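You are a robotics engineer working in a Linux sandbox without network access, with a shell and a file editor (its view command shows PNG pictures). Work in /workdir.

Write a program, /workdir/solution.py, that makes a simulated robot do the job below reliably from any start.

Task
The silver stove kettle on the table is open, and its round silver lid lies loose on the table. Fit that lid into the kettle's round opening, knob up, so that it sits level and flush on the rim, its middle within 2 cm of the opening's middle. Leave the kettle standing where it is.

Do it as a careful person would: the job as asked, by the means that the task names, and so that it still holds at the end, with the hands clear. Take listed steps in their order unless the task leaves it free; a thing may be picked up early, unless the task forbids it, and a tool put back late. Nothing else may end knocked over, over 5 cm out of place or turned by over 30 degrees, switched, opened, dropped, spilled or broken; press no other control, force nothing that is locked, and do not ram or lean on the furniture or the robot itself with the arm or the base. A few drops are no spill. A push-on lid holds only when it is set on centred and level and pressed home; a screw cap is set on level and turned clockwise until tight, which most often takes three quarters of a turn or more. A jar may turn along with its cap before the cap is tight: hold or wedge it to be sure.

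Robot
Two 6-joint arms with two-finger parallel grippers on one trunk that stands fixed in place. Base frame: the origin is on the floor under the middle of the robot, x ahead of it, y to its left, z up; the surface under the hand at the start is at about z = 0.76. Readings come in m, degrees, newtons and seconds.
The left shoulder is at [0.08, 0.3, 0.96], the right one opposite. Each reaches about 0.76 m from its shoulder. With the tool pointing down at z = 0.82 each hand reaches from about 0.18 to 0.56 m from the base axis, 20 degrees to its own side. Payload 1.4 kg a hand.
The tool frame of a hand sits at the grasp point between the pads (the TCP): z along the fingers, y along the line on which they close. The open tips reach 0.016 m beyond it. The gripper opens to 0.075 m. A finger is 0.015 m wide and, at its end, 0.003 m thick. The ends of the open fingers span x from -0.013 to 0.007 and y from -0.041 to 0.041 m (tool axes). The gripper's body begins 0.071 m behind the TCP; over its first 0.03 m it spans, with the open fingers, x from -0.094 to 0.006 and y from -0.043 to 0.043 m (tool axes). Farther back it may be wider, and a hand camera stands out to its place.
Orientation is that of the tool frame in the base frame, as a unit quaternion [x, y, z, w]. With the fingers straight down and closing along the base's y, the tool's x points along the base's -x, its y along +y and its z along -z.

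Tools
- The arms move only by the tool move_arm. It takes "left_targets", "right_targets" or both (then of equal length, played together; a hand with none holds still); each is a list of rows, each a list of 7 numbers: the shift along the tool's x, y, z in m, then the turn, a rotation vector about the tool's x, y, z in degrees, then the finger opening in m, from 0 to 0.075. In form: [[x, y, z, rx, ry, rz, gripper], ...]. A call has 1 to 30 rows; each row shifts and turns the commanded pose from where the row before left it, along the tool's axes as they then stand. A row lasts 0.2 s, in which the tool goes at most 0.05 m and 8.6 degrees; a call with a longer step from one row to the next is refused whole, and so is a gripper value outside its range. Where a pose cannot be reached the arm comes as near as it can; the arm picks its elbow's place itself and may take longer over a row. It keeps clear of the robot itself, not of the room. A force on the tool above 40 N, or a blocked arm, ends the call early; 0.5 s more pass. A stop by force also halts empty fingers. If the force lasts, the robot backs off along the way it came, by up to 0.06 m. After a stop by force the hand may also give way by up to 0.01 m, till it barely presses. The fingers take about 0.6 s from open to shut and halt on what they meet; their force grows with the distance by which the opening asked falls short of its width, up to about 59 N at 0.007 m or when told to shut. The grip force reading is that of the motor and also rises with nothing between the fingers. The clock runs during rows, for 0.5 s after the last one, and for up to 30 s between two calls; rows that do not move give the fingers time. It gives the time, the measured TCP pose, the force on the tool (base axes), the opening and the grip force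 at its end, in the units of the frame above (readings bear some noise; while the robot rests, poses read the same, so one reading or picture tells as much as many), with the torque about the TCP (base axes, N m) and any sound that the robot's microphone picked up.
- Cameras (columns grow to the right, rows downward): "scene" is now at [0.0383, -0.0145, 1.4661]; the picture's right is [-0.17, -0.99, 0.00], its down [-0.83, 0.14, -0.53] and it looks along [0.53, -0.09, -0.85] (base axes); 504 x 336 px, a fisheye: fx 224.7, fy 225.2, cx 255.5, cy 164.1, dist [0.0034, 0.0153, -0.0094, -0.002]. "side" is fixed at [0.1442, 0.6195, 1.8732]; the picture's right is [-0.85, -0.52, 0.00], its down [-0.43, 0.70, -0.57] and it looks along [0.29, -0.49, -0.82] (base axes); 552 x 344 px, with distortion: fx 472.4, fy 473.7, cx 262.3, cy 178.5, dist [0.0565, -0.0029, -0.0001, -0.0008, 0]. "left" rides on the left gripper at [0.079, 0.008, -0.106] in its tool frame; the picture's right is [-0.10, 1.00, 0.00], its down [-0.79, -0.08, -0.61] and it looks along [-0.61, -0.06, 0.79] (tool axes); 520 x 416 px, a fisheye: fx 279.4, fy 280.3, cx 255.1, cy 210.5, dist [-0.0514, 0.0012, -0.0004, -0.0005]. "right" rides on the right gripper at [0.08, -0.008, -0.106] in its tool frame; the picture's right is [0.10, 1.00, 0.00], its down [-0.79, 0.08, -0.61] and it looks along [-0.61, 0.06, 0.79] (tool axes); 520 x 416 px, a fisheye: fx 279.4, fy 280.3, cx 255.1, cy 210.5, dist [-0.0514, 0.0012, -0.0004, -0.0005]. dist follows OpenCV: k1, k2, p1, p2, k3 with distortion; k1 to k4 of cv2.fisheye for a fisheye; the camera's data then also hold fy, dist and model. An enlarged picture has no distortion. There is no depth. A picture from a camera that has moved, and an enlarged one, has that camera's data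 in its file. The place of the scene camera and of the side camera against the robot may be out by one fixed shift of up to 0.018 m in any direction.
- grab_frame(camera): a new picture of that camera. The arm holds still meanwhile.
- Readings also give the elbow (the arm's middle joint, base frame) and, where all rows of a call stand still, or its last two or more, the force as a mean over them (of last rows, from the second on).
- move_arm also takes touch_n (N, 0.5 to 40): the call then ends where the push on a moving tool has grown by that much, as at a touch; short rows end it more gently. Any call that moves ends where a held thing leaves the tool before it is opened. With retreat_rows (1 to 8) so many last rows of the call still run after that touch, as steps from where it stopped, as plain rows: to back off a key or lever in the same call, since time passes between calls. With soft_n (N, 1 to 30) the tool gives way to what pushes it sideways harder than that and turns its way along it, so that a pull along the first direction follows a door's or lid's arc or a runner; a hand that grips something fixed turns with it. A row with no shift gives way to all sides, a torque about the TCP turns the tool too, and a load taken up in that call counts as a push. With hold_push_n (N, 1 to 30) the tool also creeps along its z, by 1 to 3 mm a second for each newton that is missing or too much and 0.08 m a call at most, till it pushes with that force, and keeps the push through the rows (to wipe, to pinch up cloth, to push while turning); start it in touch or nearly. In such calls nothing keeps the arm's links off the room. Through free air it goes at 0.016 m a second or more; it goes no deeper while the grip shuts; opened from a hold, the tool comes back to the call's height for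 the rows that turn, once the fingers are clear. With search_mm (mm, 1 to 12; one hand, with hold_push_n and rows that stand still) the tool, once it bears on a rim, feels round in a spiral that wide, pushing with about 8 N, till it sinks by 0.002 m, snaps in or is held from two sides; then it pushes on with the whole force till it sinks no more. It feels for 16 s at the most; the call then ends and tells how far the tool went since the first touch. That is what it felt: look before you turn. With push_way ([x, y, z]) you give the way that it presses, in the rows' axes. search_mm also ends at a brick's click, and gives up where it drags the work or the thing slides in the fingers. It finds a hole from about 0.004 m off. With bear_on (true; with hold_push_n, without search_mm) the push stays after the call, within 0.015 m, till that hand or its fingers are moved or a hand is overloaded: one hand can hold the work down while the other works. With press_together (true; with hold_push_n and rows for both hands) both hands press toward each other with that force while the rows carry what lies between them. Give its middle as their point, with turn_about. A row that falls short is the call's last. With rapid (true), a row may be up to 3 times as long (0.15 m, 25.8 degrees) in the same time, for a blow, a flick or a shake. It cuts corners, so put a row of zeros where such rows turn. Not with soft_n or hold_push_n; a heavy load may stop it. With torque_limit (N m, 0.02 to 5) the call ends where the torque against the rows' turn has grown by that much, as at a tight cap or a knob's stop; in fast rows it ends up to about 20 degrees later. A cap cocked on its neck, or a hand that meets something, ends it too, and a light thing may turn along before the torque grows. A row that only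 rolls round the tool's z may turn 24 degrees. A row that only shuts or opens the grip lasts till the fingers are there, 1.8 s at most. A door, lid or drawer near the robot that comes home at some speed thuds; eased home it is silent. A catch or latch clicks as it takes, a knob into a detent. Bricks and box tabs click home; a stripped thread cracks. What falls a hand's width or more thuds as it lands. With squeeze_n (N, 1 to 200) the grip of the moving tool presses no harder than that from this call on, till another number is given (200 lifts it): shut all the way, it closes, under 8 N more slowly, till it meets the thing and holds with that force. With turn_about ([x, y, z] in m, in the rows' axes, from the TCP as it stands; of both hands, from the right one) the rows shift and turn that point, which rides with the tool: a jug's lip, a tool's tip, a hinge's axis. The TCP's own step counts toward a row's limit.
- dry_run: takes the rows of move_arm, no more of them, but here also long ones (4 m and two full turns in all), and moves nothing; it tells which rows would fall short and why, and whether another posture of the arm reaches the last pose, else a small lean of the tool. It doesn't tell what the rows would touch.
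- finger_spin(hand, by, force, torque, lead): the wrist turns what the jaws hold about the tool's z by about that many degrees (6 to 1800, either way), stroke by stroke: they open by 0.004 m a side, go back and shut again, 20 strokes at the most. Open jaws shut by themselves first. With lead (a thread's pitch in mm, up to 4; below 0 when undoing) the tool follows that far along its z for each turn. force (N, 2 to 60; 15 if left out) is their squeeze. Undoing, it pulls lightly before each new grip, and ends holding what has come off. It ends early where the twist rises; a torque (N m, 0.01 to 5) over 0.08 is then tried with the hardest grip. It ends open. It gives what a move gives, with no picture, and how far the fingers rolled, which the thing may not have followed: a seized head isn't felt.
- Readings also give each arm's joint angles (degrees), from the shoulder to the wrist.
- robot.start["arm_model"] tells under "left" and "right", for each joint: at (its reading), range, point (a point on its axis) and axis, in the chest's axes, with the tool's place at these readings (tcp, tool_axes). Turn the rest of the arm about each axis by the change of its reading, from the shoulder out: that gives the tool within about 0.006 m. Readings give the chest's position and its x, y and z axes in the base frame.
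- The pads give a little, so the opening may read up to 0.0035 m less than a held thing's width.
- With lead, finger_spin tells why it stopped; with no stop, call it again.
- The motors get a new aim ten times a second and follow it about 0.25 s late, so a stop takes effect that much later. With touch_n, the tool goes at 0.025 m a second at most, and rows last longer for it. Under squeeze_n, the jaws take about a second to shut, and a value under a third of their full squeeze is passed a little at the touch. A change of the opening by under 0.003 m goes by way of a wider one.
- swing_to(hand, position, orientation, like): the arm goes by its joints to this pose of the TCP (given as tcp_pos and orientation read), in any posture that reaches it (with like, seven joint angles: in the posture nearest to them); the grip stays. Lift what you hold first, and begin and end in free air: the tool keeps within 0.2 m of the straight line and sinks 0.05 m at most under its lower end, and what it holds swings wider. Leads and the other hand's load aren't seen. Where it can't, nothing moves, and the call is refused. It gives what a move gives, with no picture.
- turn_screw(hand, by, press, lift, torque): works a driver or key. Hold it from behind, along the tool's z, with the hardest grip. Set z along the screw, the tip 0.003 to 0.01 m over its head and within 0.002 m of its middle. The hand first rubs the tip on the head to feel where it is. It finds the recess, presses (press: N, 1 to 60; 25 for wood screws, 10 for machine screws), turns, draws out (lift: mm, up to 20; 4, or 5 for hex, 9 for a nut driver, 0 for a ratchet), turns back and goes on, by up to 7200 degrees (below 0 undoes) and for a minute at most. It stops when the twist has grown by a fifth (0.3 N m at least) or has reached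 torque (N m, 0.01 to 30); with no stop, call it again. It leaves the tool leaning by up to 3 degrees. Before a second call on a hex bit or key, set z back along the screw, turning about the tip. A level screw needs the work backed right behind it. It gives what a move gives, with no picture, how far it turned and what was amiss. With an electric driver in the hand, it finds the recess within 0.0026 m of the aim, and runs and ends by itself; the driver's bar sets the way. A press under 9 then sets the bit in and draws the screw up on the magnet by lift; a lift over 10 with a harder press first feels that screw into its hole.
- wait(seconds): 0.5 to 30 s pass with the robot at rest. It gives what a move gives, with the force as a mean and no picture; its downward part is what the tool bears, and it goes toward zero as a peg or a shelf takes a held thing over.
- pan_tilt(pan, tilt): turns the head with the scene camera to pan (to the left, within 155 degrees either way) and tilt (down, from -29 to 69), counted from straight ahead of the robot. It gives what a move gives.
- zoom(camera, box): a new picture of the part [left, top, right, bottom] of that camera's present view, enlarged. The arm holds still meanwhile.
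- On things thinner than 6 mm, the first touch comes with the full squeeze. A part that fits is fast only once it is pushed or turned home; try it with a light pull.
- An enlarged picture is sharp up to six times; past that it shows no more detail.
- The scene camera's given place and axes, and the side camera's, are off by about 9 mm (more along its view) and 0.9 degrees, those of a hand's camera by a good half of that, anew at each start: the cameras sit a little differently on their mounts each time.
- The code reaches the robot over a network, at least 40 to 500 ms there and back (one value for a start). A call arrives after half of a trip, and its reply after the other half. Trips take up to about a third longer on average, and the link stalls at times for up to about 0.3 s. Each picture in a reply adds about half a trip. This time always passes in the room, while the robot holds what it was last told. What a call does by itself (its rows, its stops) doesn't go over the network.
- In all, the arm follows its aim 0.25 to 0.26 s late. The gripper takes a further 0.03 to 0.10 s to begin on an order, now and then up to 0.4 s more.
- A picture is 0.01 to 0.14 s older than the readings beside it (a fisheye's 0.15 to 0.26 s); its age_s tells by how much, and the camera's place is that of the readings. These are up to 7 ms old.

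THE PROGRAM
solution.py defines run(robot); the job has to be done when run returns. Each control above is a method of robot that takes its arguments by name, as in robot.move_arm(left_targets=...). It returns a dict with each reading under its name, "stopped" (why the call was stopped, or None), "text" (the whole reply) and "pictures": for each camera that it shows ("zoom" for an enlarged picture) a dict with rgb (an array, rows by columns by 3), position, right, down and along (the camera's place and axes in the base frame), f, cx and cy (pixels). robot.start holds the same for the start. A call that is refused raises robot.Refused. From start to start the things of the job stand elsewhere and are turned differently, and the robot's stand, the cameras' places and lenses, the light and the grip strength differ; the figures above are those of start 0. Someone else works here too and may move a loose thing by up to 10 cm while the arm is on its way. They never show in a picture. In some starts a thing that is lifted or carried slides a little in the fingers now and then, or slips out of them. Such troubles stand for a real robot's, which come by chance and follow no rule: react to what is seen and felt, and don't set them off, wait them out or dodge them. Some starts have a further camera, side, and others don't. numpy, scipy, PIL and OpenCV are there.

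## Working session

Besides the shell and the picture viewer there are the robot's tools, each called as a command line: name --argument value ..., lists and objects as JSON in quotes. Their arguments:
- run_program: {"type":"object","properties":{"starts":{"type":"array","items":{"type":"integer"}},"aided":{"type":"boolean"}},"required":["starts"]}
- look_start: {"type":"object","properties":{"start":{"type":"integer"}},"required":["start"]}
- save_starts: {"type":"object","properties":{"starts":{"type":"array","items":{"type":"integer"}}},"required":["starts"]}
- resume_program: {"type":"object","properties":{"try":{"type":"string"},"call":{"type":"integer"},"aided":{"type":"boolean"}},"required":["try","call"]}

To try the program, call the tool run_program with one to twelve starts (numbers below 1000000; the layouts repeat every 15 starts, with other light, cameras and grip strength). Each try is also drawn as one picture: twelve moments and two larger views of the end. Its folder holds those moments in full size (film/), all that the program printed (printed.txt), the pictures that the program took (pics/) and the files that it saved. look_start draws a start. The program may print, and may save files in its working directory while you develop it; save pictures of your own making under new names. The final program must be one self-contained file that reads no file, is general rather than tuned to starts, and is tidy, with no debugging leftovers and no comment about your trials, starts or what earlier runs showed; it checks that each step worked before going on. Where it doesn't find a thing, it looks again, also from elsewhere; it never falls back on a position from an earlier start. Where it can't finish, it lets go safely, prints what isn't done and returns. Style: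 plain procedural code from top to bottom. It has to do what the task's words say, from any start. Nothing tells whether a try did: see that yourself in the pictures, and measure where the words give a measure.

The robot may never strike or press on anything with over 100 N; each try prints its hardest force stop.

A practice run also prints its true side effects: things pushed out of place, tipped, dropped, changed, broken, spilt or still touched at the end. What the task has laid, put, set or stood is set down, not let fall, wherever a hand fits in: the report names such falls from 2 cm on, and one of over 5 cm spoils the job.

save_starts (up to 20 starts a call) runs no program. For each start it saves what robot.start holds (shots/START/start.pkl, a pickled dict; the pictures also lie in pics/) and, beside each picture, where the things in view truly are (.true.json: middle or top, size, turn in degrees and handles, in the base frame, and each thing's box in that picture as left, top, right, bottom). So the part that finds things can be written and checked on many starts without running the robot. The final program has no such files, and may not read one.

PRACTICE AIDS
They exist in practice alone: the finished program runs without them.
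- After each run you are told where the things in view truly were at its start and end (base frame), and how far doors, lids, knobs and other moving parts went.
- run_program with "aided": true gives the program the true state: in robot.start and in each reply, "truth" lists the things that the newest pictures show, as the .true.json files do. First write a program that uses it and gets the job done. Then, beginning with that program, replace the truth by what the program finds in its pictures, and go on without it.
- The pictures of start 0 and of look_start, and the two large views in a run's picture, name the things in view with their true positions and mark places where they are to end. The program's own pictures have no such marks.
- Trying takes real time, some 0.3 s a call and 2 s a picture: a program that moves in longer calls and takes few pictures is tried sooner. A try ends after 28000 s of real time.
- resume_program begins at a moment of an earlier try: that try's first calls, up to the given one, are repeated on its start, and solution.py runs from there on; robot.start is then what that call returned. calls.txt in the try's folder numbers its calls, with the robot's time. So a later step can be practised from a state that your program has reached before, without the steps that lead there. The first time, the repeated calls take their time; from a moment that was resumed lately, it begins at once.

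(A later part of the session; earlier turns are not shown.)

```bash
cd /workdir; cat src/p2_see.py src/p3_arm.py
```

```text
# ---------------------------------------------------------------- matching shapes to pictures

def camera_pose(pic):
    return np.array(pic["position"], float), np.array([pic["right"], pic["down"], pic["along"]], float).T


def project(pic, points):
    x, y, z = np.moveaxis((points - pic["pose"][0]) @ pic["pose"][1], -1, 0)
    if pic.get("model") == "fisheye":
        r = np.hypot(x, y) + 1e-9
        t = np.arctan2(r, z)
        scale = t * np.polyval([*pic["dist"][::-1], 1], t * t) / r
    else:
        scale = 1 / np.maximum(z, 0.01)
    return np.stack([pic["cx"] + pic["f"] * x * scale, pic["cy"] + pic.get("fy", pic["f"]) * y * scale], -1)


def zoom_on(robot, camera, lens, points):
    """An enlarged picture of the part of a camera's view that holds the points."""
    pixel, size = project(lens, points), np.array(lens["rgb"].shape[1::-1])
    low, high = np.clip(pixel.min(0), 0, size - 1), np.clip(pixel.max(0), 0, size - 1)
    if (high - low).min() < 8:
        raise Setback(f"the {camera} camera does not face what it is to see")
    pic = robot.zoom(camera=camera, box=np.r_[low, high].tolist())["pictures"]["zoom"]
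    return dict(pic, pose=lens["pose"], hidden=np.zeros(pic["rgb"].shape[:2], np.uint8))


def hide(pic, points):
    """Leave out of the matching whatever the hull of these points covers."""
    cv2.fillConvexPoly(pic["hidden"], cv2.convexHull(np.rint(project(pic, points)).astype(np.int32)), 1)


def outline(pic, shape, p, R):
    """A shape's outline at one pose or many: its points, normals, pixels, normals in the picture and weights."""
    w = (pic["pose"][0] - p)[..., None, :] @ R - shape["centre"]
    along = (w * shape["axis"]).sum(-1)
    w = w - along[..., None] * shape["axis"]
    far = np.linalg.norm(w, axis=-1) + 1e-9
    c = (shape["radius"] - shape["slope"] * along) / far
    s = shape["side"] * np.sqrt(np.maximum(1 - c * c, 0))
    out = (c[..., None] * w + s[..., None] * np.cross(shape["axis"], w)) / far[..., None]
    normal = unit(out + shape["slope"][:, None] * shape["axis"])
    shows = (np.abs(c) < 1) & ((normal * shape["facing"]).sum(-1) >= shape["limit"])
    points = (shape["centre"] + shape["radius"][:, None] * out) @ np.swapaxes(R, -1, -2) + p[..., None, :]
    normal = normal @ np.swapaxes(R, -1, -2)
    return points, normal, project(pic, points), unit(normal @ pic["pose"][1][:, :2]), shows * shape["weight"]


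def in_view(pic, pixel):
    h, w = pic["hidden"].shape
    u, v = (np.rint(np.clip(pixel[..., k], 0, size - 1)).astype(int) for k, size in enumerate((w, h)))
    return u, v, (u > 1) & (v > 1) & (u < w - 2) & (v < h - 2) & (pic["hidden"][v, u] == 0)


def gradients(pic, blur):
    grey = cv2.GaussianBlur(pic["rgb"].astype(np.float32).mean(2), (0, 0), blur)
    level = cv2.GaussianBlur(grey, (0, 0), 6 * blur) + 12
    return np.dstack([cv2.Sobel(grey, cv2.CV_32F, dx, 1 - dx) / level for dx in (1, 0)]) * np.float32(0.31 * blur)


def nearest_edges(slopes, dark, pixel, way, reach):
    """For each outline pixel, how far along its normal the best edge lies, and how clear that edge is."""
    steps = np.arange(-reach, reach + 1)
    at = (pixel[:, None] + steps[:, None] * way[:, None]).astype(np.float32)
    g = cv2.remap(slopes, at[..., 0], at[..., 1], cv2.INTER_LINEAR)
    size, rise, dark = np.hypot(g[..., 0], g[..., 1]) + 1e-6, (g * way[:, None]).sum(-1), dark[:, None]
    rise = np.where(dark == 0, np.abs(rise), np.maximum(rise * dark, 0))
    clear = rise / np.hypot(size, np.where(dark == 0, 0.05, 0.2)) * (rise / size) ** 6
    clear[:, 1:-1] *= (rise[:, 1:-1] >= rise[:, :-2]) & (rise[:, 1:-1] > rise[:, 2:])
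    row, best = np.arange(len(pixel)), 1 + np.argmax((clear * (1 - 0.5 * (steps / reach) ** 2))[:, 1:-1], 1)
    a, b, c = (rise[row, best + k] for k in (-1, 0, 1))
    return steps[best] + np.clip(0.5 * (a - c) / np.minimum(a - 2 * b + c, -1e-9), -1, 1), clear[row, best]


def refine(pic, slopes, shape, pose, guess, doubt, reaches):
    """Pull a pose onto the picture's edges. Gives the pose and the share of the outline that lies on edges."""
    p, R = pose
    eye, axes = pic["pose"]
    for reach in reaches:
        points, normal, pixel, way, weight = outline(pic, shape, p, R)
        size = np.abs((points - eye) @ axes[:, 2]) * np.linalg.norm(normal @ axes[:, :2], axis=1) / pic["f"]
        offset, clear = nearest_edges(slopes, shape["dark"], pixel, way, int(np.clip(reach / np.median(size), 3, 60)))
        whole, weight = weight.sum(), weight * in_view(pic, pixel)[2]
        J, miss = np.c_[normal, np.cross(points - p, normal)], offset * size
        pull = np.r_[guess[0] - p, turn_vector(guess[1] @ R.T)]
        noise, step = np.hypot(0.2 * reach, 0.6 * size), np.zeros(6)
        for _ in range(4):
            w = weight * clear / (1 + ((miss - J @ step) / noise) ** 2) ** 1.5 / (2.5 * noise) ** 2
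            step = np.linalg.solve((J.T * w) @ J + np.diag(doubt ** -2), (J.T * w) @ miss + pull / doubt ** 2)
        p, R = p + step[:3], turn(step[3:]) @ R
    match = clear / (1 + ((miss - J @ step) / np.hypot(0.0005, size)) ** 4)
    return (p, R), (weight * match).sum() / max(weight.sum(), 0.4 * whole, 1)


def direction_maps(pic, play):
    """How well an edge is met within `play` pixels: 16 directions of either sign, then 16 from dark to light."""
    g = gradients(pic, max(1.0, 0.15 * play))
    size = np.hypot(g[..., 0], g[..., 1]) + 1e-6
    disc = cv2.getStructuringElement(cv2.MORPH_ELLIPSE, (2 * int(0.7 * play) + 1,) * 2)
    rises = [g @ np.float32(ahead(a)[:2]) / size for a in np.arange(16) * 22.5]
    maps = [c ** 8 * size ** 2 / (size ** 2 + 0.15 ** 2) for c in rises[:8]]
    maps += [np.maximum(c, 0) ** 8 * size ** 2 / (size ** 2 + 0.4 ** 2) for c in rises]
    maps = [cv2.blur(cv2.dilate(m, disc), (2 * int(0.7 * play) + 1,) * 2) for m in maps]
    return np.array(maps[:8] + maps)


def rate_poses(pic, maps, shape, p, R):
    scores = []
    for i in range(0, len(p), 500):
        _, _, pixel, way, weight = outline(pic, shape, p[i:i + 500], R[i:i + 500])
        u, v, shown = in_view(pic, pixel)
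        sector = np.rint(np.arctan2(way[..., 1], way[..., 0]) * 8 / np.pi).astype(int) + 8 * (shape["dark"] < 0)
        met = np.where(shown, maps[sector % 16 + 16 * (shape["dark"] != 0), v, u], 0.2)
        scores.append((met * weight).sum(1) / (weight.sum(1) + 1))
    return np.concatenate(scores)


def locate(pic, shape, guess, span, count, play, doubt=None):
    """Search for a shape within `span` of a guessed pose (three shifts in m, three turns in degrees) by `count`
    trials that may each miss by `play` metres. Gives the best pose and the share of its outline that is seen."""
    rng = np.random.default_rng(0)
    metric = np.repeat([1, np.pi / 180], 3)
    span, doubt = span * metric, (np.multiply(span, 0.6) if doubt is None else doubt) * metric
    pivot = shape["centre"].mean(0)[2] * UP
    shape, guess = dict(shape, centre=shape["centre"] - pivot), (placed(guess, pivot), guess[1])
    shows = outline(pic, shape, *guess)[4] > 0 if span[:2].max() < 0.1 else shape["weight"] > 0
    coarse = {name: column[shows][::3] for name, column in shape.items()}
    scale = pic["f"] / np.linalg.norm(guess[0] - pic["pose"][0])
    trials = rng.uniform(-1, 1, (count, 6)) * span
    for width, rounds in ((play, 2), (0.5 * play, 1)):
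        maps = direction_maps(pic, max(1.5, width * scale))
        for _ in range(rounds):
            scores = rate_poses(pic, maps, coarse, guess[0] + trials[:, :3], turn(trials[:, 3:]) @ guess[1])
            best = trials[np.argsort(-scores)[:40]]
            jitter = np.minimum(0.3 * span, width * np.repeat([0.8, 12], 3))
            trials = np.vstack([best, np.repeat(best, 30, 0) + rng.normal(size=(1200, 6)) * jitter])
    slopes, reaches = gradients(pic, 1.2), play * np.array([1, 1, 0.7, 0.5, 0.4, 0.3, 0.25, 0.2])
    pose, support = max((refine(pic, slopes, shape, (guess[0] + t[:3], turn(t[3:]) @ guess[1]), guess, doubt, reaches)
                         for t in np.vstack([best[::5], np.zeros(6)])), key=lambda fit: fit[1])
    return (placed(pose, -pivot), pose[1]), support


# ---------------------------------------------------------------- the arms

def joints_for(arm, p, R):
    """The six joint angles for a tool pose, with the elbow up; out of reach, the elbow comes out straight."""
    wrist = p + R @ arm.wrist - arm.base
    yaw = np.arctan2(wrist[1], wrist[0])
    M = turn(-yaw * UP) @ R @ np.diag([-1.0, 1.0, -1.0])
    pitch, side = np.arctan2(M[0, 2], M[2, 2]), np.arcsin(np.clip(-M[1, 2], -1, 1))
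    out = np.hypot(*wrist[:2]) + arm.drop * np.sin(pitch) - arm.shoulder[0]
    up = wrist[2] + arm.drop * np.cos(pitch) - arm.shoulder[1]
    a, b, d = arm.upper, arm.fore, np.hypot(out, up)
    lean = np.arctan2(out, up) - np.arccos(np.clip((a * a + d * d - b * b) / (2 * a * d), -1, 1))
    bend = np.arccos(np.clip((d * d - a * a - b * b) / (2 * a * b), -1, 1))
    return np.array([yaw, lean, bend, pitch - lean - bend, side, np.arctan2(M[1, 0], M[1, 1])])


def chain(arm, q):
    """Tool place and axes, elbow and forearm end for rows of joint angles."""
    out = np.c_[np.cos(q[:, 0]), np.sin(q[:, 0]), 0 * q[:, 0]]
    slant = np.cumsum(q[:, 1:4], 1)
    links = np.sin(slant)[..., None] * out[:, None] + np.cos(slant)[..., None] * UP
    elbow = arm.base + arm.shoulder[0] * out + arm.shoulder[1] * UP + arm.upper * links[:, 0]
    end = elbow + arm.fore * links[:, 1]
    R = Rotation.from_euler("ZYX", np.c_[q[:, 0], slant[:, 2], q[:, 4]]).as_matrix()
    R = R @ turn(q[:, 5:] * UP) @ np.diag([-1.0, 1.0, -1.0])
    return end - arm.drop * links[:, 2] - R @ arm.wrist, R, elbow, end


def pose_for(arm, q):
    p, R = chain(arm, q[None])[:2]
    return p[0], R[0]


def true_joints(arm):
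    return arm.q + arm.offset


def tool_pose(arm):
    return pose_for(arm, true_joints(arm))


def read_pose(reply, side):
    return np.array(reply[side + "_tcp_pos"]), Rotation.from_quat(reply[side + "_orientation"]).as_matrix()


def new_arm(start, side):
    model, lens = start["arm_model"][side], start["pictures"][side]
    six = [0, 1, 3, 4, 5, 6]
    point, axis = np.array(model["point"])[six] + start["chest position"], np.array(model["axis"])[six]
    tool = np.array(model["tcp"]) + start["chest position"], np.array(model["tool_axes"]).T
    wrist = point[5] + axis[5] * ((point[4] - point[5]) @ axis[5])
    arm = SimpleNamespace(
        side=side, base=point[0], shoulder=(np.hypot(*(point[1] - point[0])[:2]), point[1, 2] - point[0, 2]),
        upper=np.linalg.norm(point[2] - point[1]), fore=np.linalg.norm(point[3] - point[2]),
        drop=np.linalg.norm(wrist - point[3]), wrist=placed(inverse(tool), wrist),
        lens=lens, mount=compose(inverse(read_pose(start, side)), camera_pose(lens)),
        offset=SAG.copy(), lead=np.array([-FRICTION, FRICTION]), width=start[side + "_width"], grip=WIDE,
        lid=None, calibrated=False)
    sense = np.sign([axis[0, 2], 1, 1, 1, axis[4, 0], axis[5, 2]])[:, None]
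    travel = np.radians(np.array(model["range"])[six] - np.array(model["at"])[six, None])
    arm.low, arm.high = np.sort(joints_for(arm, *tool)[:, None] + sense * travel).T
    arm.q = arm.aim = joints_for(arm, *read_pose(start, side))
    p, R = tool_pose(arm)
    arm.way_out = [rest_joints(arm)] + [joints_for(arm, p + shift, R) for shift in ([-0.125, 0, 0.09], [-0.05, 0, 0.06])]
    return arm


def rest_joints(arm, dip=0):
    """A posture with the hand raised and aside, where the head's camera sees past it."""
    outward = np.sign(arm.base[1])
    return joints_for(arm, np.array([0.31, 0.44 * outward, TABLE + 0.23]), tool_axes(25 * outward, 48 + dip))


def slack(arm, q):
    """Degrees left to the nearest joint limit, over rows of true joint angles; 3 mm of reach count as one."""
    q = np.atleast_2d(q)
    reach = (arm.upper + arm.fore) * (1 - np.cos(np.maximum(q[:, 2].min(), 0) / 2)) / 0.003 - 1
    return min(reach, np.degrees(np.minimum(q - arm.offset - arm.low, arm.high - q + arm.offset).min()))


def held_knob(arm):
    return placed(tool_pose(arm), knob_of(arm.lid))


def knob_at(arm, place, heading, pitch):
    """The joint angles that bring the held knob, or else the spot meant for it, to a place."""
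    R = tool_axes(heading, pitch)
    return joints_for(arm, place - R @ (GRASP if arm.lid is None else knob_of(arm.lid)), R)


def rows_along(arm, aims, pace):
    """Rows for move_arm that lead from the present aim through further aims, at most `pace` metres each."""
    path = [arm.aim]
    for aim in aims:
        p, R = chain(arm, np.linspace(path[-1], aim, 9))[:2]
        far = np.linalg.norm(np.diff(p, axis=0), axis=1).max() / pace
        turned = np.linalg.norm(turn_vector(np.swapaxes(R[:-1], 1, 2) @ R[1:]), axis=1).max() / min(0.12, 5 * pace)
        path.extend(np.linspace(path[-1], aim, 2 + int(8 * max(far, turned)))[1:])
    p, R = chain(arm, np.array(path))[:2]
    shifts = (np.diff(p, axis=0)[:, None] @ R[:-1])[:, 0]
    turns = np.degrees(turn_vector(np.swapaxes(R[:-1], 1, 2) @ R[1:]))
    return np.c_[shifts, turns, np.full(len(shifts), arm.grip)].tolist(), path[1:]


def send(robot, arm, rows, **options):
    reply = robot.move_arm(**{arm.side + "_targets": rows}, **options)
    arm.q, arm.width = joints_for(arm, *read_pose(reply, arm.side)), reply[arm.side + "_width"]
    stop = reply["stopped"] or ("out of reach" if "out of reach" in reply["text"] else "")
    if stop:
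        arm.aim = arm.q
    if arm.lid is not None and (arm.width < 0.008 or "left the tool" in stop):
        arm.lid = None
        raise Setback("the lid slipped out of the fingers")
    if stop:
        raise Setback(f"the {arm.side} arm stopped short ({stop})")


def drive(robot, arm, waypoints, pace=0.025, touching=False):
    """Go through true joint angles, aiming ahead of each joint by what its friction holds it back."""
    aims, last, lead = [], arm.q, arm.aim - arm.q
    for q in waypoints:
        q = np.clip(q - arm.offset, arm.low, arm.high)
        sense = np.sign(q - last) * (np.abs(q - last) > np.radians(0.08))
        lead = np.where(sense == 0, lead, np.where(sense > 0, arm.lead[1], arm.lead[0]))
        aims += [last + lead, q + lead]
        last = q
    rows, path = rows_along(arm, aims + aims[-1:], pace)
    for i in range(0, len(rows), 30):
        arm.aim = path[:i + 30][-1]
        send(robot, arm, rows[i:i + 30])
    if not touching:
        trail = np.clip(arm.aim - arm.q, -np.radians(2), np.radians(2))
        arm.lead += [np.where(sense == s, 0.7 * (trail - arm.lead[k]), 0) for k, s in enumerate((-1, 1))]


def settle(robot, arm, q, within=0.0015, pace=0.01):
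    """Go to true joint angles and correct until the readings put the tool there."""
    if slack(arm, q) < 0:
        raise Setback(f"the {arm.side} arm cannot reach")
    for _ in range(5):
        drive(robot, arm, [q], pace)
        if np.linalg.norm(tool_pose(arm)[0] - pose_for(arm, q)[0]) < within:
            break


def set_grip(robot, arm, opening, squeeze=FIRM_SQUEEZE):
    arm.grip = opening
    send(robot, arm, [[0.0] * 6 + [opening]] * 5, squeeze_n=squeeze)
```

```bash
cd /workdir; cat src/p4_plan.py src/p5_look.py
```

```text
# ---------------------------------------------------------------- planning

# Balls that enclose things, as x, y, z and radius in their own axes.
HAND_BALLS = np.array([[0, y, 0.005, 0.012] for y in (-0.03, 0.03)]
                      + [[-0.015, y, -0.025, 0.022] for y in (-0.032, 0.032)]
                      + [[x, y, -0.072, 0.027] for x in (-0.013, -0.075) for y in (-0.035, 0.035)]
                      + [[-0.044, 0, z, 0.045] for z in (-0.11, -0.15, -0.19)]
                      + [[0.035, 0, -0.128, 0.015], [0.086, 0, -0.115, 0.019]])
LID_BALLS = np.c_[circle(0.036, 0.006, 8), np.full(8, 0.014)]
KETTLE_BALLS = np.array([[0, 0, 0.025, 0.102], [0, 0, 0.065, 0.078], [-0.095, 0, 0.09, 0.022], [-0.118, 0, 0.122, 0.016]]
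                        + [[0.066 * np.sin(a), 0, 0.148 + 0.066 * np.cos(a), 0.013] for a in np.linspace(-1.7, 1.7, 11)])
TRUNK_BALLS = np.array([[0.08, y, z, 0.06] for y in (-0.3, 0.3) for z in (0.92, 0.99)]
                       + [[0, 0, z, 0.06] for z in np.arange(0.95, 1.5, 0.08)])
DECK_FRONT, DECK_TOP = 0.16, 0.89


def placed_balls(pose, balls):
    return np.c_[placed(pose, balls[:, :3]), balls[:, 3]]


def arm_balls(arm, q):
    """Centres (for each row of joint angles) and radii of the balls round hand, load and forearm."""
    p, R, elbow, end = chain(arm, q)
    hand = HAND_BALLS if arm.lid is None else np.vstack([HAND_BALLS, placed_balls(arm.lid, LID_BALLS)])
    forearm = end[:, None] + np.linspace(0, 0.6, 4)[:, None] * (elbow - end)[:, None]
    return (np.concatenate([p[:, None] + hand[:, :3] @ np.swapaxes(R, 1, 2), forearm], 1),
            np.r_[hand[:, 3], np.full(4, 0.045)])


def surroundings(scene, arm, kettle=True, lid=True):
    """The balls that an arm has to keep clear of, and how far ahead a wall may stand."""
    other = scene.arms["left" if arm.side == "right" else "right"]
    centres, radii = arm_balls(other, true_joints(other)[None])
    balls = [TRUNK_BALLS, np.c_[centres[0], radii]] + [[[*place, 0.047]] for place in scene.others]
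    if kettle:
        balls.append(placed_balls(scene.kettle, KETTLE_BALLS))
    if lid and scene.lid is not None and arm.lid is None:
        balls.append([[*scene.lid[0], 0.05]])
    return np.vstack(balls), scene.wall


def clearance(arm, q, around, table=True):
    """The least gap between the arm and what is around it, for each row of true joint angles."""
    balls, wall = around
    centres, radii = arm_balls(arm, np.atleast_2d(q))
    x, z = centres[..., 0], centres[..., 2]
    gap = (np.linalg.norm(centres[:, :, None] - balls[:, :3], axis=-1) - balls[:, 3]).min(2)
    gap = np.minimum.reduce([gap, wall - x, np.maximum(x - DECK_FRONT, z - DECK_TOP)] + [z - TABLE] * table)
    return (gap - radii).min(1)


def is_free(arm, a, b, around, margin):
    """Whether the way between two postures keeps the margin, or at least the gap that its ends have."""
    gaps = clearance(arm, np.linspace(a, b, 4 + int(np.abs(b - a).max() / 0.05)), around)
    share = np.linspace(0, 1, len(gaps)) * np.abs(b - a).max()
    needed = np.minimum(margin, np.minimum(gaps[0] + 0.05 * share, gaps[-1] + 0.05 * share[::-1]) - 0.003)
    return bool((gaps >= needed).all())


def route(arm, start, goal, around, margin=0.04):
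    """Waypoints to a goal: straight if that is free, else short and low by one or two postures between."""
    if is_free(arm, start, goal, around, margin):
        return [goal]
    rng = np.random.default_rng(0)
    vias = [joints_for(arm, rng.uniform([0.25, -0.5, TABLE + 0.1], [0.65, 0.6, TABLE + 0.42]),
                       tool_axes(rng.uniform(-100, 100), rng.uniform(5, 45))) for _ in range(1500)]
    vias += [a + rng.uniform() * (goal - a) * rng.uniform(0, 1, 6) + rng.normal(0, 0.15, 6) for a in [start] * 1000]
    vias = np.array([q for q in vias if slack(arm, q) > 5])
    vias = vias[clearance(arm, vias, around) > margin]
    p, R = chain(arm, np.vstack([vias, start, goal]))[:2]
    marks = np.c_[p, 0.1 * R.reshape(-1, 9)]
    toll = 0.5 * p[:-2, 2] + np.maximum(0.4 - p[:-2, 0], 0) + 0.3 * np.abs(R[:-2, 2, 1])
    costs = [np.linalg.norm(marks[:-2] - end, axis=1) + toll for end in marks[-2:]]
    near = np.argsort(costs[0] + costs[1])[:500]
    first, last = ([i for i in near if is_free(arm, end, vias[i], around, margin)] for end in (start, goal))
    pairs = [(costs[0][i] + np.linalg.norm(marks[i] - marks[j]) + costs[1][j], i, j) for i in first for j in last]
    for _, i, j in sorted(pairs)[:5000]:
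        if is_free(arm, vias[i], vias[j], around, margin):
            return [vias[i], goal] if i == j else [vias[i], vias[j], goal]
    raise Setback(f"no free way for the {arm.side} arm")


def travel(robot, scene, arm, goal):
    drive(robot, arm, route(arm, true_joints(arm), goal, surroundings(scene, arm)))


def pick_postures(arm, lid, heading):
    """Postures for taking the lid from the table: a first look, just short of the knob, and at the knob."""
    return [knob_at(arm, knob_of(lid) - back * ahead(heading) + up * UP, heading, PICK_PITCH)
            for back, up in ((0.04, 0.075), (0.02, 0.022), (0, 0))]


def plan_pick(scene, arm, lid, like=None):
    """The best heading for taking the lid, with its rating; a rating below zero means that there is none."""
    around, options = surroundings(scene, arm, lid=False), []
    for heading in range(-100, 101, 5):
        q = np.array(pick_postures(arm, lid, heading))
        room = min(slack(arm, q) - 3, 300 * (clearance(arm, q, around, table=False).min() - 0.012), 15)
        options.append((room, room - 0.03 * (np.degrees(abs(q[2, 4])) if like is None else abs(heading - like)), heading))
    room, _, heading = max(options, key=lambda option: option[1])
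    return room, heading


def plan_spot(scene, arm):
    """A free place on the table for the held lid, where both arms reach it if that can be, and a heading."""
    options = []
    for place in corners(np.arange(0.36, 0.53, 0.04), np.arange(-0.28, 0.29, 0.07), [TABLE]):
        gaps = [np.linalg.norm(place - p) - 0.1 for p in scene.others]
        gap = min(gaps + [np.linalg.norm(place - scene.kettle[0]) - 0.15])
        if gap > 0.03:
            plans = {side: plan_pick(scene, scene.arms[side], (place, np.eye(3))) for side in scene.arms}
            room, heading = plans[arm.side]
            merit = min(room, 5) + 0.1 * min(plan[0] for plan in plans.values()) + 5 * min(gap, 0.1)
            options.append((merit, place, heading))
    return max(options, key=lambda option: option[0])[1:]


def stand_off(scene, arm, heading, pitch, back, up, freedom):
    """The roomiest posture before the kettle whose heading and pitch differ by `freedom` degrees at most."""
    options = [(yaw, dip) for yaw in np.linspace(-freedom, freedom, 9) for dip in np.linspace(0, 0.6 * freedom, 4)]
    q = np.array([knob_at(arm, scene.kettle[0] - back * ahead(heading + yaw) + up * UP, heading + yaw, pitch + dip)
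                  for yaw, dip in options])
    room = np.minimum([slack(arm, row) - 3 for row in q], 400 * clearance(arm, q, surroundings(scene, arm, False, False)))
    best = np.argmax(np.minimum(room, 8) - 0.15 * np.abs(options).sum(1))
    return q[best], room[best]


def plan_entry(scene, arm, near=None):
    """The best way in under the handle, with its room to spare; below zero there is no way."""
    square = np.degrees(np.arctan2(scene.kettle[1][1, 1], scene.kettle[1][0, 1]))
    sides = [h for h in (square, square - 180 * np.sign(square)) if near is None or ahead(h) @ ahead(near) > 0]
    around, options = surroundings(scene, arm, False, False), []
    for heading, skew, pitch in corners(sides, range(-24, 25, 3), [4, 7, 11]):
        q = np.array([knob_at(arm, scene.kettle[0] - back * ahead(heading + skew) + up * UP, heading + skew, pitch)
                      for back, up in ((0.04, 0.185), (0, SEATED_KNOB))])
        headroom = 15 - 0.45 * abs(skew) - 0.7 * (pitch - 5)
        rooms = np.array([slack(arm, q) - 1, 400 * clearance(arm, q, around).min(), headroom])
        merit = -np.exp(-rooms / [3, 3, 6]).sum() - 0.03 * abs(pitch - 7)
        options.append(SimpleNamespace(heading=heading + skew, pitch=pitch, room=rooms.min(), merit=merit))
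    options = sorted(options, key=lambda entry: -entry.merit)[:8]
    for entry in options:
        entry.look, far = stand_off(scene, arm, entry.heading, entry.pitch, 0.13, 0.24, 32)
        entry.before, close = stand_off(scene, arm, entry.heading, entry.pitch, 0.06, 0.187, 12)
        entry.room = min(entry.room, far, close)
        entry.merit -= 0.5 * (np.exp(-far / 3) + np.exp(-close / 3))
    return max(options, key=lambda entry: entry.merit)


# ---------------------------------------------------------------- looking

def standing(pose):
    """The nearest pose that stands upright on the table."""
    return np.r_[pose[0][:2], TABLE], turn(np.arctan2(pose[1][1, 0], pose[1][0, 0]) * UP)


def grown(points, margin):
    return (points[:, None] + corners(*[[-margin, margin]] * 3)).reshape(-1, 3)


def is_coloured(pic, lid):
    """Whether a lid is much redder than the table round it, as earthenware is and steel is not."""
    redness = []
    for radius in (0.028, 0.075):
        u, v, _ = in_view(pic, project(pic, placed(lid, circle(radius, 0.01, 40))))
        red, _, blue = np.median(pic["rgb"][v, u], 0) + 5
        redness.append(red / blue)
    return redness[0] > 1.3 * redness[1]


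def find_kettle(robot, lens, wide, middle):
    rough, _ = locate(wide, KETTLE_FROM_ABOVE, middle, [0.24, 0.42, 0, 0, 0, 180], 50000, 0.012,
                      [1, 1, 0.01, 0.6, 0.6, 360])
    close = zoom_on(robot, "scene", lens, grown(placed(rough, KETTLE_HULL), 0.03))
    fits = [locate(close, KETTLE_FROM_ABOVE, (rough[0], turn(half * np.pi * UP) @ rough[1]),
                   [0.015, 0.015, 0.015, 1.5, 1.5, 6], 1000, 0.004) for half in (0, 1)]
    kettle, support = max(fits, key=lambda fit: fit[1])
    return kettle if support > 0.45 else None


def find_lids(robot, scene, lens, wide, middle):
    """Note the steel lid, if it lies on the table, and any other lid as a thing to keep clear of."""
    scene.lid, scene.others = None, []
    for shape in (LID_FROM_ABOVE, SMALL_LID, LID_FROM_ABOVE):
        if shape is LID_FROM_ABOVE and scene.lid is not None:
            continue
        lid, support = locate(wide, shape, middle, [0.28, 0.45, 0, 0, 0, 0], 30000, 0.005, [1, 1, 0.005, 0.6, 0.6, 0.6])
        hide(wide, placed(lid, LID_HULL))
        if support > 0.3 and is_coloured(wide, lid):
            scene.others.append(standing(lid)[0])
        elif support > 0.4 and shape is LID_FROM_ABOVE:
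            close = zoom_on(robot, "scene", lens, grown(placed(lid, LID_HULL), 0.03))
            lid, support = locate(close, shape, lid, [0.015, 0.015, 0.01, 2, 2, 0.1], 1500, 0.003)
            scene.lid = standing(lid) if support > 0.55 else None


def survey(robot, scene, lid_wanted):
    """Find the kettle and the lids with the head's camera, turning the head elsewhere while one is missing."""
    found = False
    for pan, tilt, leftward in ((2, 55, 0), (22, 58, 0.2), (-20, 58, -0.2), (2, 62, 0)):
        robot.pan_tilt(pan=pan, tilt=tilt)
        lens = robot.grab_frame(camera="scene")["pictures"]["scene"]
        lens, middle = dict(lens, pose=camera_pose(lens)), np.array([0.54, 0.03 + leftward, TABLE])
        wide = zoom_on(robot, "scene", lens, middle + corners([-0.26, 0, 0.26], [-0.44, 0, 0.44], [0]))
        kettle = find_kettle(robot, lens, wide, (middle, np.eye(3)))
        if kettle is None:
            continue
        found, scene.kettle = True, standing(kettle)
        hide(wide, placed(kettle, KETTLE_HULL))
        find_lids(robot, scene, lens, wide, (np.r_[middle[:2], kettle[0][2]], np.eye(3)))
        if scene.lid is not None or not lid_wanted:
            break
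    if not found:
        raise Setback("the head's camera does not find the kettle")
    lids = scene.others + ([] if scene.lid is None else [scene.lid[0] + 0.02 * ahead(0)])
    scene.wall = max([scene.kettle[0][0] + 0.11] + [place[0] + 0.05 for place in lids])


def hand_picture(robot, arm, points, fingers=True):
    """What a hand's camera sees of some points, placed where the hand is believed to be."""
    tool = tool_pose(arm)
    pic = zoom_on(robot, arm.side, dict(arm.lens, pose=compose(tool, arm.mount)), points)
    for s in (-1, 1) * fingers:
        hide(pic, placed(tool, (FINGER_HULL + arm.width / 2 * ACROSS) * [1, s, 1]))
    return pic


def calibrate_camera(robot, arm):
    """Learn from its own fingertips how a hand's camera sits on the hand, against other backgrounds if need be."""
    for dip in (0, -15, 15):
        if dip:
            drive(robot, arm, [rest_joints(arm, dip)])
        tool = tool_pose(arm)
        pic = hand_picture(robot, arm, placed(tool, corners([0.01], [-0.058, 0.058], [-0.02, 0.035])), fingers=False)
        seen, support = locate(pic, finger_shape(arm.width), tool, [0.013] * 3 + [0] * 3, 5000, 0.002,
                               [0.005] * 3 + [0.5] * 3)
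        if support > 0.55:
            arm.mount, arm.calibrated = compose(inverse(seen), pic["pose"]), True
            return
    raise Setback(f"the {arm.side} camera does not make out its fingers")


def reconcile(arm, expected, seen, doubt):
    """Share the gap between where a thing was expected and where it is seen between the thing, which may be
    off by `doubt`, and the arm's joints, which are never quite where they read. Gives the thing's pose."""
    q, relative = true_joints(arm), compose(inverse(tool_pose(arm)), seen)
    poses = [compose(pose_for(arm, q + step), relative) for step in 1e-3 * np.eye(6)] + [expected]
    gaps = np.array([np.r_[p - seen[0], turn_vector(R @ seen[1].T)] for p, R in poses])
    A, play = gaps[:6].T / 1e-3, np.radians(1.5) ** 2
    doubt = doubt * np.repeat([1, np.pi / 180], 3)
    arm.offset = arm.offset + play * A.T @ np.linalg.solve(play * A @ A.T + np.diag(doubt ** 2), gaps[6])
    return compose(tool_pose(arm), relative)


def see_lid_on_table(robot, scene, arm, near):
    """Update the lid's place from the hand's camera, searching ever wider. Gives how far off it was."""
    expected = scene.lid
    searches = ((0.012, 0.008, 3, 2000, 0.003), (0.04, 0.025, 6, 12000, 0.004), (0.13, 0.02, 4, 50000, 0.005))
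    for reach, height, tilt, count, play in searches[0 if near else 1:]:
        region = np.vstack([circle(0.05 + reach, z) for z in (-height, 0.037 + height)])
        pic = hand_picture(robot, arm, expected[0] + region)
        seen, support = locate(pic, LID_FROM_SIDE, expected, [reach, reach, height, tilt, tilt, 0.1], count, play)
        if support > 0.5 and not is_coloured(pic, seen):
            scene.lid = reconcile(arm, standing(expected), seen, [0.1, 0.1, 0.001, 0.5, 0.5, 90])
            return np.linalg.norm(knob_of(seen) - knob_of(expected))
    raise Setback("the lid is not where it was")


def see_lid_in_hand(robot, arm):
    """Measure how the lid sits between the fingers."""
    tool = tool_pose(arm)
    expected = compose(tool, arm.lid)
    pic = hand_picture(robot, arm, grown(placed(expected, LID_HULL), 0.012))
    for reach, tilt, count, enough in ((0.006, 6, 1500, 0.65), (0.02, 35, 30000, 0.5)):
        seen, support = locate(pic, LID_FROM_SIDE, expected, [reach] * 3 + [tilt, tilt, 0.1], count, 0.003)
        if support > enough:
            arm.lid = compose(inverse(tool), seen)
            return
    raise Setback("the lid is not made out between the fingers")


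def match_kettle(robot, scene, arm, shape, near):
    """Measure how the hand stands to the kettle. Gives the picture and the pose in it, or None if it is not seen."""
    if near:
        span, count, play, doubt = [0.012] * 3 + [1.5] * 3, 1500, 0.003, [0.001] * 3 + [0.2] * 3
    else:
        span, count, play, doubt = [0.045] * 3 + [6, 6, 8], 25000, 0.005, [0.015, 0.015, 0.001, 0.3, 0.3, 1]
    region = placed(scene.kettle, corners([-0.07, 0.07], [0], [0.115, 0.225]))
    pic = hand_picture(robot, arm, grown(region, 0.6 * span[0] + 0.005))
    if arm.lid is not None:
        hide(pic, placed(compose(tool_pose(arm), arm.lid), LID_HULL))
    seen, support = locate(pic, shape, scene.kettle, span, count, play)
    if support < 0.55:
        return None
    scene.kettle = reconcile(arm, standing(scene.kettle), seen, doubt)
    return pic, seen


def see_kettle(robot, scene, arm, shape, near=True):
    """Measure the kettle, searching wider if it is not close to where it was."""
    found = (near and match_kettle(robot, scene, arm, shape, True)) or match_kettle(robot, scene, arm, shape, False)
    if not found:
        raise Setback("the kettle is not where it was")
    return found


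def see_lid_on_kettle(robot, scene, arm):
    """The pose, in the kettle's axes, of the lid that lies on it."""
    pic, kettle = see_kettle(robot, scene, arm, HANDLE)
    seated = placed(kettle, (RIM_HEIGHT - FLANGE_HEIGHT) * UP), kettle[1]
    fits = [locate(pic, LID_TOP, seated, span, count, 0.003) for span, count in
            (([0.003, 0.003, 0.003, 2, 2, 0.1], 500), ([0.02, 0.02, 0.015, 20, 20, 0.1], 20000))]
    lid, support = max(fits, key=lambda fit: fit[1])
    if support < 0.5:
        raise Setback("the lid is seen neither on the table nor on the kettle")
    return compose(inverse(kettle), lid)
```

```bash
cd /workdir; cat src/p6_task.py src/dev_log.py
```

```text
# ---------------------------------------------------------------- the steps of the job

def back_out(robot, arm):
    """Leave a narrow place by the way that the hand came in."""
    while arm.way_out:
        drive(robot, arm, [arm.way_out.pop()], pace=0.015)


def withdraw(robot, scene, arm):
    back_out(robot, arm)
    if scene.kettle is not None and np.abs(true_joints(arm) - rest_joints(arm)).max() > 0.1:
        travel(robot, scene, arm, rest_joints(arm))


def choose_arm(scene):
    """The arm with the best way to the seat among those that reach the lid."""
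    options = []
    for arm in scene.arms.values():
        merit = max(plan_entry(scene, arm).merit, -50)
        if scene.lid is not None:
            room = plan_pick(scene, arm, scene.lid)[0]
            merit -= 100 if room < 0 else np.exp(-room / 3) + 0.2 * abs(scene.lid[0][1] - arm.base[1])
        options.append((merit, arm))
    return max(options, key=lambda option: option[0])[1]


def close_on_knob(robot, arm, lid):
    """Grip the knob. The pads draw it to their middle and set it square to themselves."""
    lid, opening = compose(inverse(tool_pose(arm)), lid), arm.grip
    set_grip(robot, arm, SHUT)
    if not 0.017 < arm.width < 0.027:
        set_grip(robot, arm, opening)
        raise Setback("the fingers missed the knob")
    axis = unit(lid[1][:, 2] * [1, 0, 1])
    arm.lid = knob_of(lid) * [1, 0, 1] - KNOB_HEIGHT * axis, np.c_[np.cross(ACROSS, axis), ACROSS, axis]


def take_lid(robot, scene, arm):
    """Close in on the knob in three stages, with a look at each, and lift the lid."""
    set_grip(robot, arm, OPEN)
    stage, heading = 0, None
    for _ in range(14):
        if stage == 0:
            room, heading = plan_pick(scene, arm, scene.lid, heading)
            if room < 0:
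                raise Setback(f"the lid lies out of the {arm.side} arm's reach")
        postures = pick_postures(arm, scene.lid, heading)
        if stage == 0:
            travel(robot, scene, arm, postures[0])
        else:
            arm.way_out = postures[:1]
            settle(robot, arm, postures[stage], within=0.004 if stage == 1 else 0.0015)
        moved = see_lid_on_table(robot, scene, arm, near=stage > 0)
        miss = placed(inverse(tool_pose(arm)), knob_of(scene.lid)) - GRASP
        if moved > (0.045, 0.012, 0.008)[stage]:
            back_out(robot, arm)
            stage = 0
        elif stage < 2:
            stage += 1
        elif np.abs(miss * [1, 0.6, 1]).max() < 0.0025:
            close_on_knob(robot, arm, scene.lid)
            scene.lid, (p, R) = None, tool_pose(arm)
            drive(robot, arm, [joints_for(arm, p + 0.035 * UP, R)], pace=0.008)
            arm.way_out = []
            see_lid_in_hand(robot, arm)
            return
    raise Setback("the fingers do not get round the knob")


def is_well_held(arm):
    """Whether the lid sits in the fingers so that it can pass under the handle and hinge down."""
    pitch = np.degrees(np.arctan2(-arm.lid[1][2, 2], -arm.lid[1][0, 2]))
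    return -10 < pitch - PICK_PITCH < 6 and np.abs(knob_of(arm.lid) - GRASP).max() < 0.007


def lid_slope(arm, stance):
    """The held lid's tilt in degrees for a heading and pitch of the hand, and the level way to its high side."""
    axis = tool_axes(stance.heading, stance.pitch) @ arm.lid[1][:, 2]
    return angle_between(axis, UP), -unit(axis * [1, 1, 0])


def swing(stem, tilt, uphill):
    """Where the knob of a tilted lid is, from the low point of its flange `stem` metres under the knob."""
    c, s = np.cos(np.radians(tilt)), np.sin(np.radians(tilt))
    return (FLANGE_RADIUS * c - stem * s) * uphill + (FLANGE_RADIUS * s + stem * c) * UP


def bear_toward(robot, arm, stance, places):
    """Lead the held knob slowly through places that the lid's support may keep it from reaching."""
    drive(robot, arm, [knob_at(arm, p, stance.heading, stance.pitch) for p in places], pace=0.003, touching=True)


def let_go(robot, arm, opening):
    """Take the push off the hand, and open it."""
    rows, _ = rows_along(arm, [arm.q], 0.005)
    arm.aim, arm.lid = arm.q, None
    send(robot, arm, rows)
    set_grip(robot, arm, opening, LIGHT_SQUEEZE)


def put_down(robot, scene, arm):
    """Set the held lid on a free spot of the table: its low side first, then the rest in a light grip."""
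    place, heading = plan_spot(scene, arm)
    stance = SimpleNamespace(heading=heading, pitch=PICK_PITCH)
    postures = pick_postures(arm, (place, np.eye(3)), heading)
    travel(robot, scene, arm, postures[0])
    arm.way_out = postures[:1]
    tilt, uphill = lid_slope(arm, stance)
    arc = np.array([place - FLANGE_RADIUS * uphill + swing(KNOB_HEIGHT, t, uphill) for t in np.linspace(tilt, 0, 6)])
    settle(robot, arm, knob_at(arm, arc[0] + 0.012 * UP, heading, PICK_PITCH), within=0.003)
    bear_toward(robot, arm, stance, arc[:1] - 0.004 * UP)
    set_grip(robot, arm, SHUT, LIGHT_SQUEEZE)
    bear_toward(robot, arm, stance, arc - 0.008 * UP)
    arm.way_out = postures[:2]
    let_go(robot, arm, OPEN)
    back_out(robot, arm)


def checked_entry(scene, arm, near=None):
    entry = plan_entry(scene, arm, near)
    if entry.room < 0:
        raise Setback(f"the {arm.side} arm has no way in under the handle")
    return entry


def approach_kettle(robot, scene, arm):
    """Go before the kettle and measure it from there, twice. Gives the way in under the handle."""
    shape = HANDLE if arm.lid is None else OPEN_KETTLE
    entry = checked_entry(scene, arm)
    travel(robot, scene, arm, entry.look)
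    if arm.lid is not None:
        check_hold(robot, arm)
    see_kettle(robot, scene, arm, shape, near=False)
    entry = checked_entry(scene, arm, entry.heading)
    settle(robot, arm, entry.look, within=0.004)
    see_kettle(robot, scene, arm, shape)
    return checked_entry(scene, arm, entry.heading)


def check_hold(robot, arm):
    see_lid_in_hand(robot, arm)
    if not is_well_held(arm):
        raise Setback("the lid has slid in the fingers")


def hinged_knob(scene, tilt, uphill):
    """Where the knob is when the lid's low side rests on the rim, with its flange against the rim."""
    hinge = placed(scene.kettle, RIM_HEIGHT * UP) - (RIM_RADIUS + 0.002) * uphill
    return hinge + swing(KNOB_HEIGHT - FLANGE_HEIGHT, tilt, uphill)


def hover(robot, scene, arm, entry, gap, within):
    """Hold the lid `gap` above the place where its low side is to land, and check that by the camera."""
    for attempt in range(6):
        goal = hinged_knob(scene, *lid_slope(arm, entry)) + gap * UP
        settle(robot, arm, knob_at(arm, goal, entry.heading, entry.pitch), within=0.7 * within, pace=0.006)
        see_kettle(robot, scene, arm, HANDLE)
        miss = held_knob(arm) - hinged_knob(scene, *lid_slope(arm, entry)) - gap * UP
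        if np.linalg.norm(miss * [1, 1, 0.4]) < within + 0.0003 * attempt:
            return
    raise Setback("the lid does not line up with the opening")


def carry_in(robot, scene, arm, entry):
    """Bring the tilted lid in under the handle, until its low side is just over the rim."""
    arm.way_out = [entry.look]
    settle(robot, arm, entry.before, within=0.003)
    see_kettle(robot, scene, arm, HANDLE)
    arm.way_out.append(entry.before)
    hover(robot, scene, arm, entry, 0.014, 0.004)
    arm.way_out.append(true_joints(arm))
    check_hold(robot, arm)
    hover(robot, scene, arm, entry, 0.006, 0.0015)


def hinge_down(robot, scene, arm, entry):
    """Set the lid's low side on the rim and ease the knob down its arc, pressing no harder than it takes.
    The knob's height tells how far the lid has turned. Toward the end the flange is drawn against the near
    rim, so that its far side clears."""
    tilt, uphill = lid_slope(arm, entry)
    bear_toward(robot, arm, entry, [hinged_knob(scene, tilt, uphill) - 0.002 * UP])
    set_grip(robot, arm, SHUT, LIGHT_SQUEEZE)
    tilts, press, least = np.arange(0, tilt + 1), 0.003, tilt
    heights = [hinged_knob(scene, t, uphill)[2] for t in tilts]
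    while tilt > 4.5 and press < 0.014:
        draw = np.interp(tilt, [10, 23], [0.004, -0.002])
        bear_toward(robot, arm, entry, [hinged_knob(scene, tilt - 3, uphill) - draw * uphill - press * UP])
        match_kettle(robot, scene, arm, HANDLE, near=True)
        tilt = np.interp(held_knob(arm)[2], heights, tilts)
        press, least = press + 0.002 * (tilt > least - 1), min(tilt, least)


def way_to_knob(arm, entry, knob):
    """Postures that lead the fingers in under the handle to the knob of a lid on the kettle."""
    return [knob_at(arm, knob - back * ahead(entry.heading) + up * UP, entry.heading, entry.pitch)
            for back, up in ((0.04, 0.01), (0.02, 0.004), (0, 0))]


def seat_lid(robot, scene, arm, entry):
    """Hinge the lid down into the opening, let go of it and back out."""
    try:
        hinge_down(robot, scene, arm, entry)
    finally:
        if arm.lid is not None:
            arm.way_out = [entry.look, entry.before] + way_to_knob(arm, entry, held_knob(arm) + 0.002 * UP)[:2]
            let_go(robot, arm, LOOSE)
    back_out(robot, arm)


def take_lid_off(robot, scene, arm, entry, lid):
    """Take hold of a lid that lies askew on the kettle, given in the kettle's axes, and bring it out."""
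    set_grip(robot, arm, LOOSE)
    arm.way_out = [entry.look]
    settle(robot, arm, entry.before, within=0.003)
    arm.way_out.append(entry.before)
    for stage, within in enumerate((0.003, 0.0015, 0.0015)):
        see_kettle(robot, scene, arm, HANDLE)
        way = way_to_knob(arm, entry, knob_of(compose(scene.kettle, lid)) - 0.002 * ahead(entry.heading))
        arm.way_out[2:] = way[:stage]
        settle(robot, arm, way[stage], within, pace=0.006)
    close_on_knob(robot, arm, compose(scene.kettle, lid))
    knob, arm.way_out[2:] = held_knob(arm), []
    for back, up in ((0.001, 0.009), (0.007, 0.016), (0.02, 0.025)):
        place = knob - back * ahead(entry.heading) + up * UP
        settle(robot, arm, knob_at(arm, place, entry.heading, entry.pitch), within=0.003, pace=0.004)
    back_out(robot, arm)


def is_flush(lid):
    """Whether a lid, given in the kettle's axes, lies level in the opening with its edge on the rim."""
    seat = placed(lid, FLANGE_HEIGHT * UP)
    return np.hypot(*seat[:2]) < 0.006 and seat[2] < RIM_HEIGHT + 0.0028 and angle_between(lid[1][:, 2], UP) < 7


def fit_lid(robot, scene):
    """Do the job from whatever state things are in."""
    for arm in scene.arms.values():
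        withdraw(robot, scene, arm)
    holder = next((arm for arm in scene.arms.values() if arm.lid is not None), None)
    survey(robot, scene, lid_wanted=holder is None)
    arm = holder or choose_arm(scene)
    if not arm.calibrated:
        calibrate_camera(robot, arm)
    if holder is None and scene.lid is not None:
        take_lid(robot, scene, arm)
    if arm.lid is not None and not (is_well_held(arm) and plan_entry(scene, arm).room > 0):
        put_down(robot, scene, arm)
        raise Setback("the lid has to be taken up anew")
    entry = approach_kettle(robot, scene, arm)
    if arm.lid is not None:
        carry_in(robot, scene, arm, entry)
        seat_lid(robot, scene, arm, entry)
    lid = see_lid_on_kettle(robot, scene, arm)
    if not is_flush(lid):
        take_lid_off(robot, scene, arm, entry, lid)
        put_down(robot, scene, arm)
        raise Setback("the lid did not lie flush")


def run(robot):
    arms = {side: new_arm(robot.start, side) for side in ("left", "right")}
    scene = SimpleNamespace(arms=arms, kettle=None, lid=None, others=[], wall=None)
    done, reason = False, None
    for _ in range(10):
        try:
            fit_lid(robot, scene)
            done = True
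            break
        except (Setback, robot.Refused) as trouble:
            reason = trouble
            print("Setback:", trouble)
    for arm in arms.values():
        try:
            back_out(robot, arm)
            if arm.lid is not None:
                put_down(robot, scene, arm)
            withdraw(robot, scene, arm)
        except (Setback, robot.Refused) as trouble:
            print(f"The {arm.side} arm is not back at rest:", trouble)
    print("Done: the lid sits flush on the kettle." if done else f"Not done: the lid is not fitted, as {reason}.")


# ---- development logging (not part of the final program)
import pickle as _pk, traceback as _tb
_S = dict(truth={}, t=0, fits=[], log=[], n=0, reply=None)
np.set_printoptions(linewidth=200, suppress=True, precision=1)
def _log(*a):
    _S["log"].append("%5.1f " % _S["t"] + " ".join(str(x) for x in a))
class _Proxy:
    def __init__(s, r): s._r = r; s.start = r.start; s.Refused = r.Refused
    def __getattr__(s, k):
        def f(**kw):
            r = getattr(s._r, k)(**kw); _S["n"] += 1
            _S["t"] = r.get("time", _S["t"])
            for t in r.get("truth") or []: _S["truth"][t["name"]] = t
            if k == "move_arm": _S["reply"] = r
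            if r.get("stopped") or "sound" in r["text"] or "reach" in r["text"]: _log("!!", k, r.get("stopped"), [l for l in r["text"].split("\n") if "sound" in l or "reach" in l])
            return r
        return f
def _rel(scene):
    T = _S["truth"]
    if "stove kettle" not in T or "stove kettle lid" not in T: return None
    return np.array(T["stove kettle lid"]["handles"][0]) - np.r_[T["stove kettle"]["handles"][0][:2], TABLE]
def _name(shape):
    return ([k for k, v in globals().items() if v is shape and k.isupper()] + ["fingers"])[0]
_locate = locate
def locate(pic, shape, guess, span, count, play, doubt=None):
    pose, s = _locate(pic, shape, guess, span, count, play, doubt)
    _log("   fit#%d call %d" % (len(_S["fits"]), _S["n"]), _name(shape), "%.2f" % s, 1000 * (pose[0] - guess[0]), np.degrees(turn_vector(pose[1] @ guess[1].T)))
    _S["fits"].append(dict(pic={k: (cv2.imencode(".png", v)[1] if k in ("rgb", "hidden") else v) for k, v in pic.items()}, shape=_name(shape), guess=guess, span=span, count=count, play=play, doubt=doubt, pose=pose, support=s, truth=dict(_S["truth"])))
    return pose, s
def _wrap(name, after=None):
    fn = globals()[name]
    def g(*a, **k):
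        if after is None:
            _log(name, "call", _S["n"]); _S.setdefault("states", {})[_S["n"]] = (name, _pk.dumps(a[1:]))
        r = fn(*a, **k)
        if after: after(r, *a, **k)
        return r
    globals()[name] = g
def _frame(arm):
    z = tool_pose(arm)[1][:, 2]; f = unit(z * [1, 1, 0]); return np.array([f, np.cross(UP, f), UP])
def _lidnow(arm):
    r = _rel(0)
    if arm.lid is None or r is None or np.hypot(*r[:2]) > 0.05 or "scene" not in _S: return []
    b = placed(tool_pose(arm), knob_of(arm.lid)) - (placed(_S["scene"].kettle, RIM_HEIGHT * UP) - RIM_HEIGHT * UP)
    return ["believed", 1000 * _frame(arm) @ b, "true", 1000 * _frame(arm) @ r, "tilt", _S["truth"]["stove kettle lid"]["tilt"], "w", arm.width]
def _after_kettle(r, robot, scene, arm, *a, **k):
    _S["scene"] = scene; F = _frame(arm); o = ["offset", np.degrees(arm.offset)]
    if arm.lid is not None:
        b = placed(tool_pose(arm), knob_of(arm.lid)) - (placed(scene.kettle, RIM_HEIGHT * UP) - RIM_HEIGHT * UP); o += ["knob believed", 1000 * F @ b]
        if _rel(scene) is not None: o += ["true-believed", 1000 * F @ (_rel(scene) - b), "tilt", _S["truth"]["stove kettle lid"]["tilt"], "/ %.0f" % angle_between((tool_pose(arm)[1] @ arm.lid[1])[:, 2], UP)]
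    _log(" kettle:", *o)
_wrap("match_kettle", _after_kettle)
_wrap("see_lid_in_hand", lambda r, robot, arm: _log(" in hand: knob", 1000 * knob_of(arm.lid), "pitch %.1f roll %.1f" % (np.degrees(np.arctan2(-arm.lid[1][2, 2], -arm.lid[1][0, 2])), np.degrees(arm.lid[1][1, 2])), "w", arm.width))
_wrap("see_lid_on_table", lambda r, robot, scene, arm, near: _log(" on table: moved %.0f" % (1000 * r), "knob in tool", 1000 * placed(inverse(tool_pose(arm)), knob_of(scene.lid)), "offset", np.degrees(arm.offset), _S["truth"].get("stove kettle lid", {}).get("handles")))
_wrap("drive", lambda r, robot, arm, w, *a, **k: _log("   drive", arm.side[0], len(w), "miss", 1000 * _frame(arm) @ (tool_pose(arm)[0] - pose_for(arm, w[-1])[0]), "F", _S["reply"][arm.side + "_force"], *_lidnow(arm)))
_wrap("plan_entry", lambda e, scene, arm, *a: _log(" entry", arm.side, "h %.0f p %d room %.1f merit %.2f" % (e.heading, e.pitch, e.room, e.merit)))
_wrap("set_grip", lambda r, robot, arm, *a: _log(" grip", a, arm.width, _S["reply"][arm.side + "_grip_force"], None if _rel(0) is None else (1000 * _frame(arm) @ _rel(0), _S["truth"]["stove kettle lid"]["tilt"])))
_wrap("see_lid_on_kettle", lambda r, robot, scene, arm, *a, **k: _log(" on kettle: seat", 1000 * (placed(r, FLANGE_HEIGHT * UP) - RIM_HEIGHT * UP), "tilt %.1f" % angle_between(r[1][:, 2], UP), "flush", is_flush(r), "knob seen", 1000 * scene.kettle[1] @ knob_of(r), "true", None if _rel(0) is None else (1000 * _rel(0), _S["truth"]["stove kettle lid"]["tilt"])))
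for _n in ("fit_lid", "survey", "take_lid", "approach_kettle", "carry_in", "seat_lid", "hinge_down", "let_go", "take_lid_off", "put_down"): _wrap(_n)
_run, _print = run, print
def print(*a):
    _log(*a); _print(*a)
def run(robot):
    try: _run(_Proxy(robot))
    except Exception: print(_tb.format_exc()[-700:])
    open("log.txt", "w").write("\n".join(_S["log"]) + "\n"); _pk.dump(_S["fits"], open("fits.pkl", "wb")); _pk.dump(_S.get("states"), open("states.pkl", "wb"))
```

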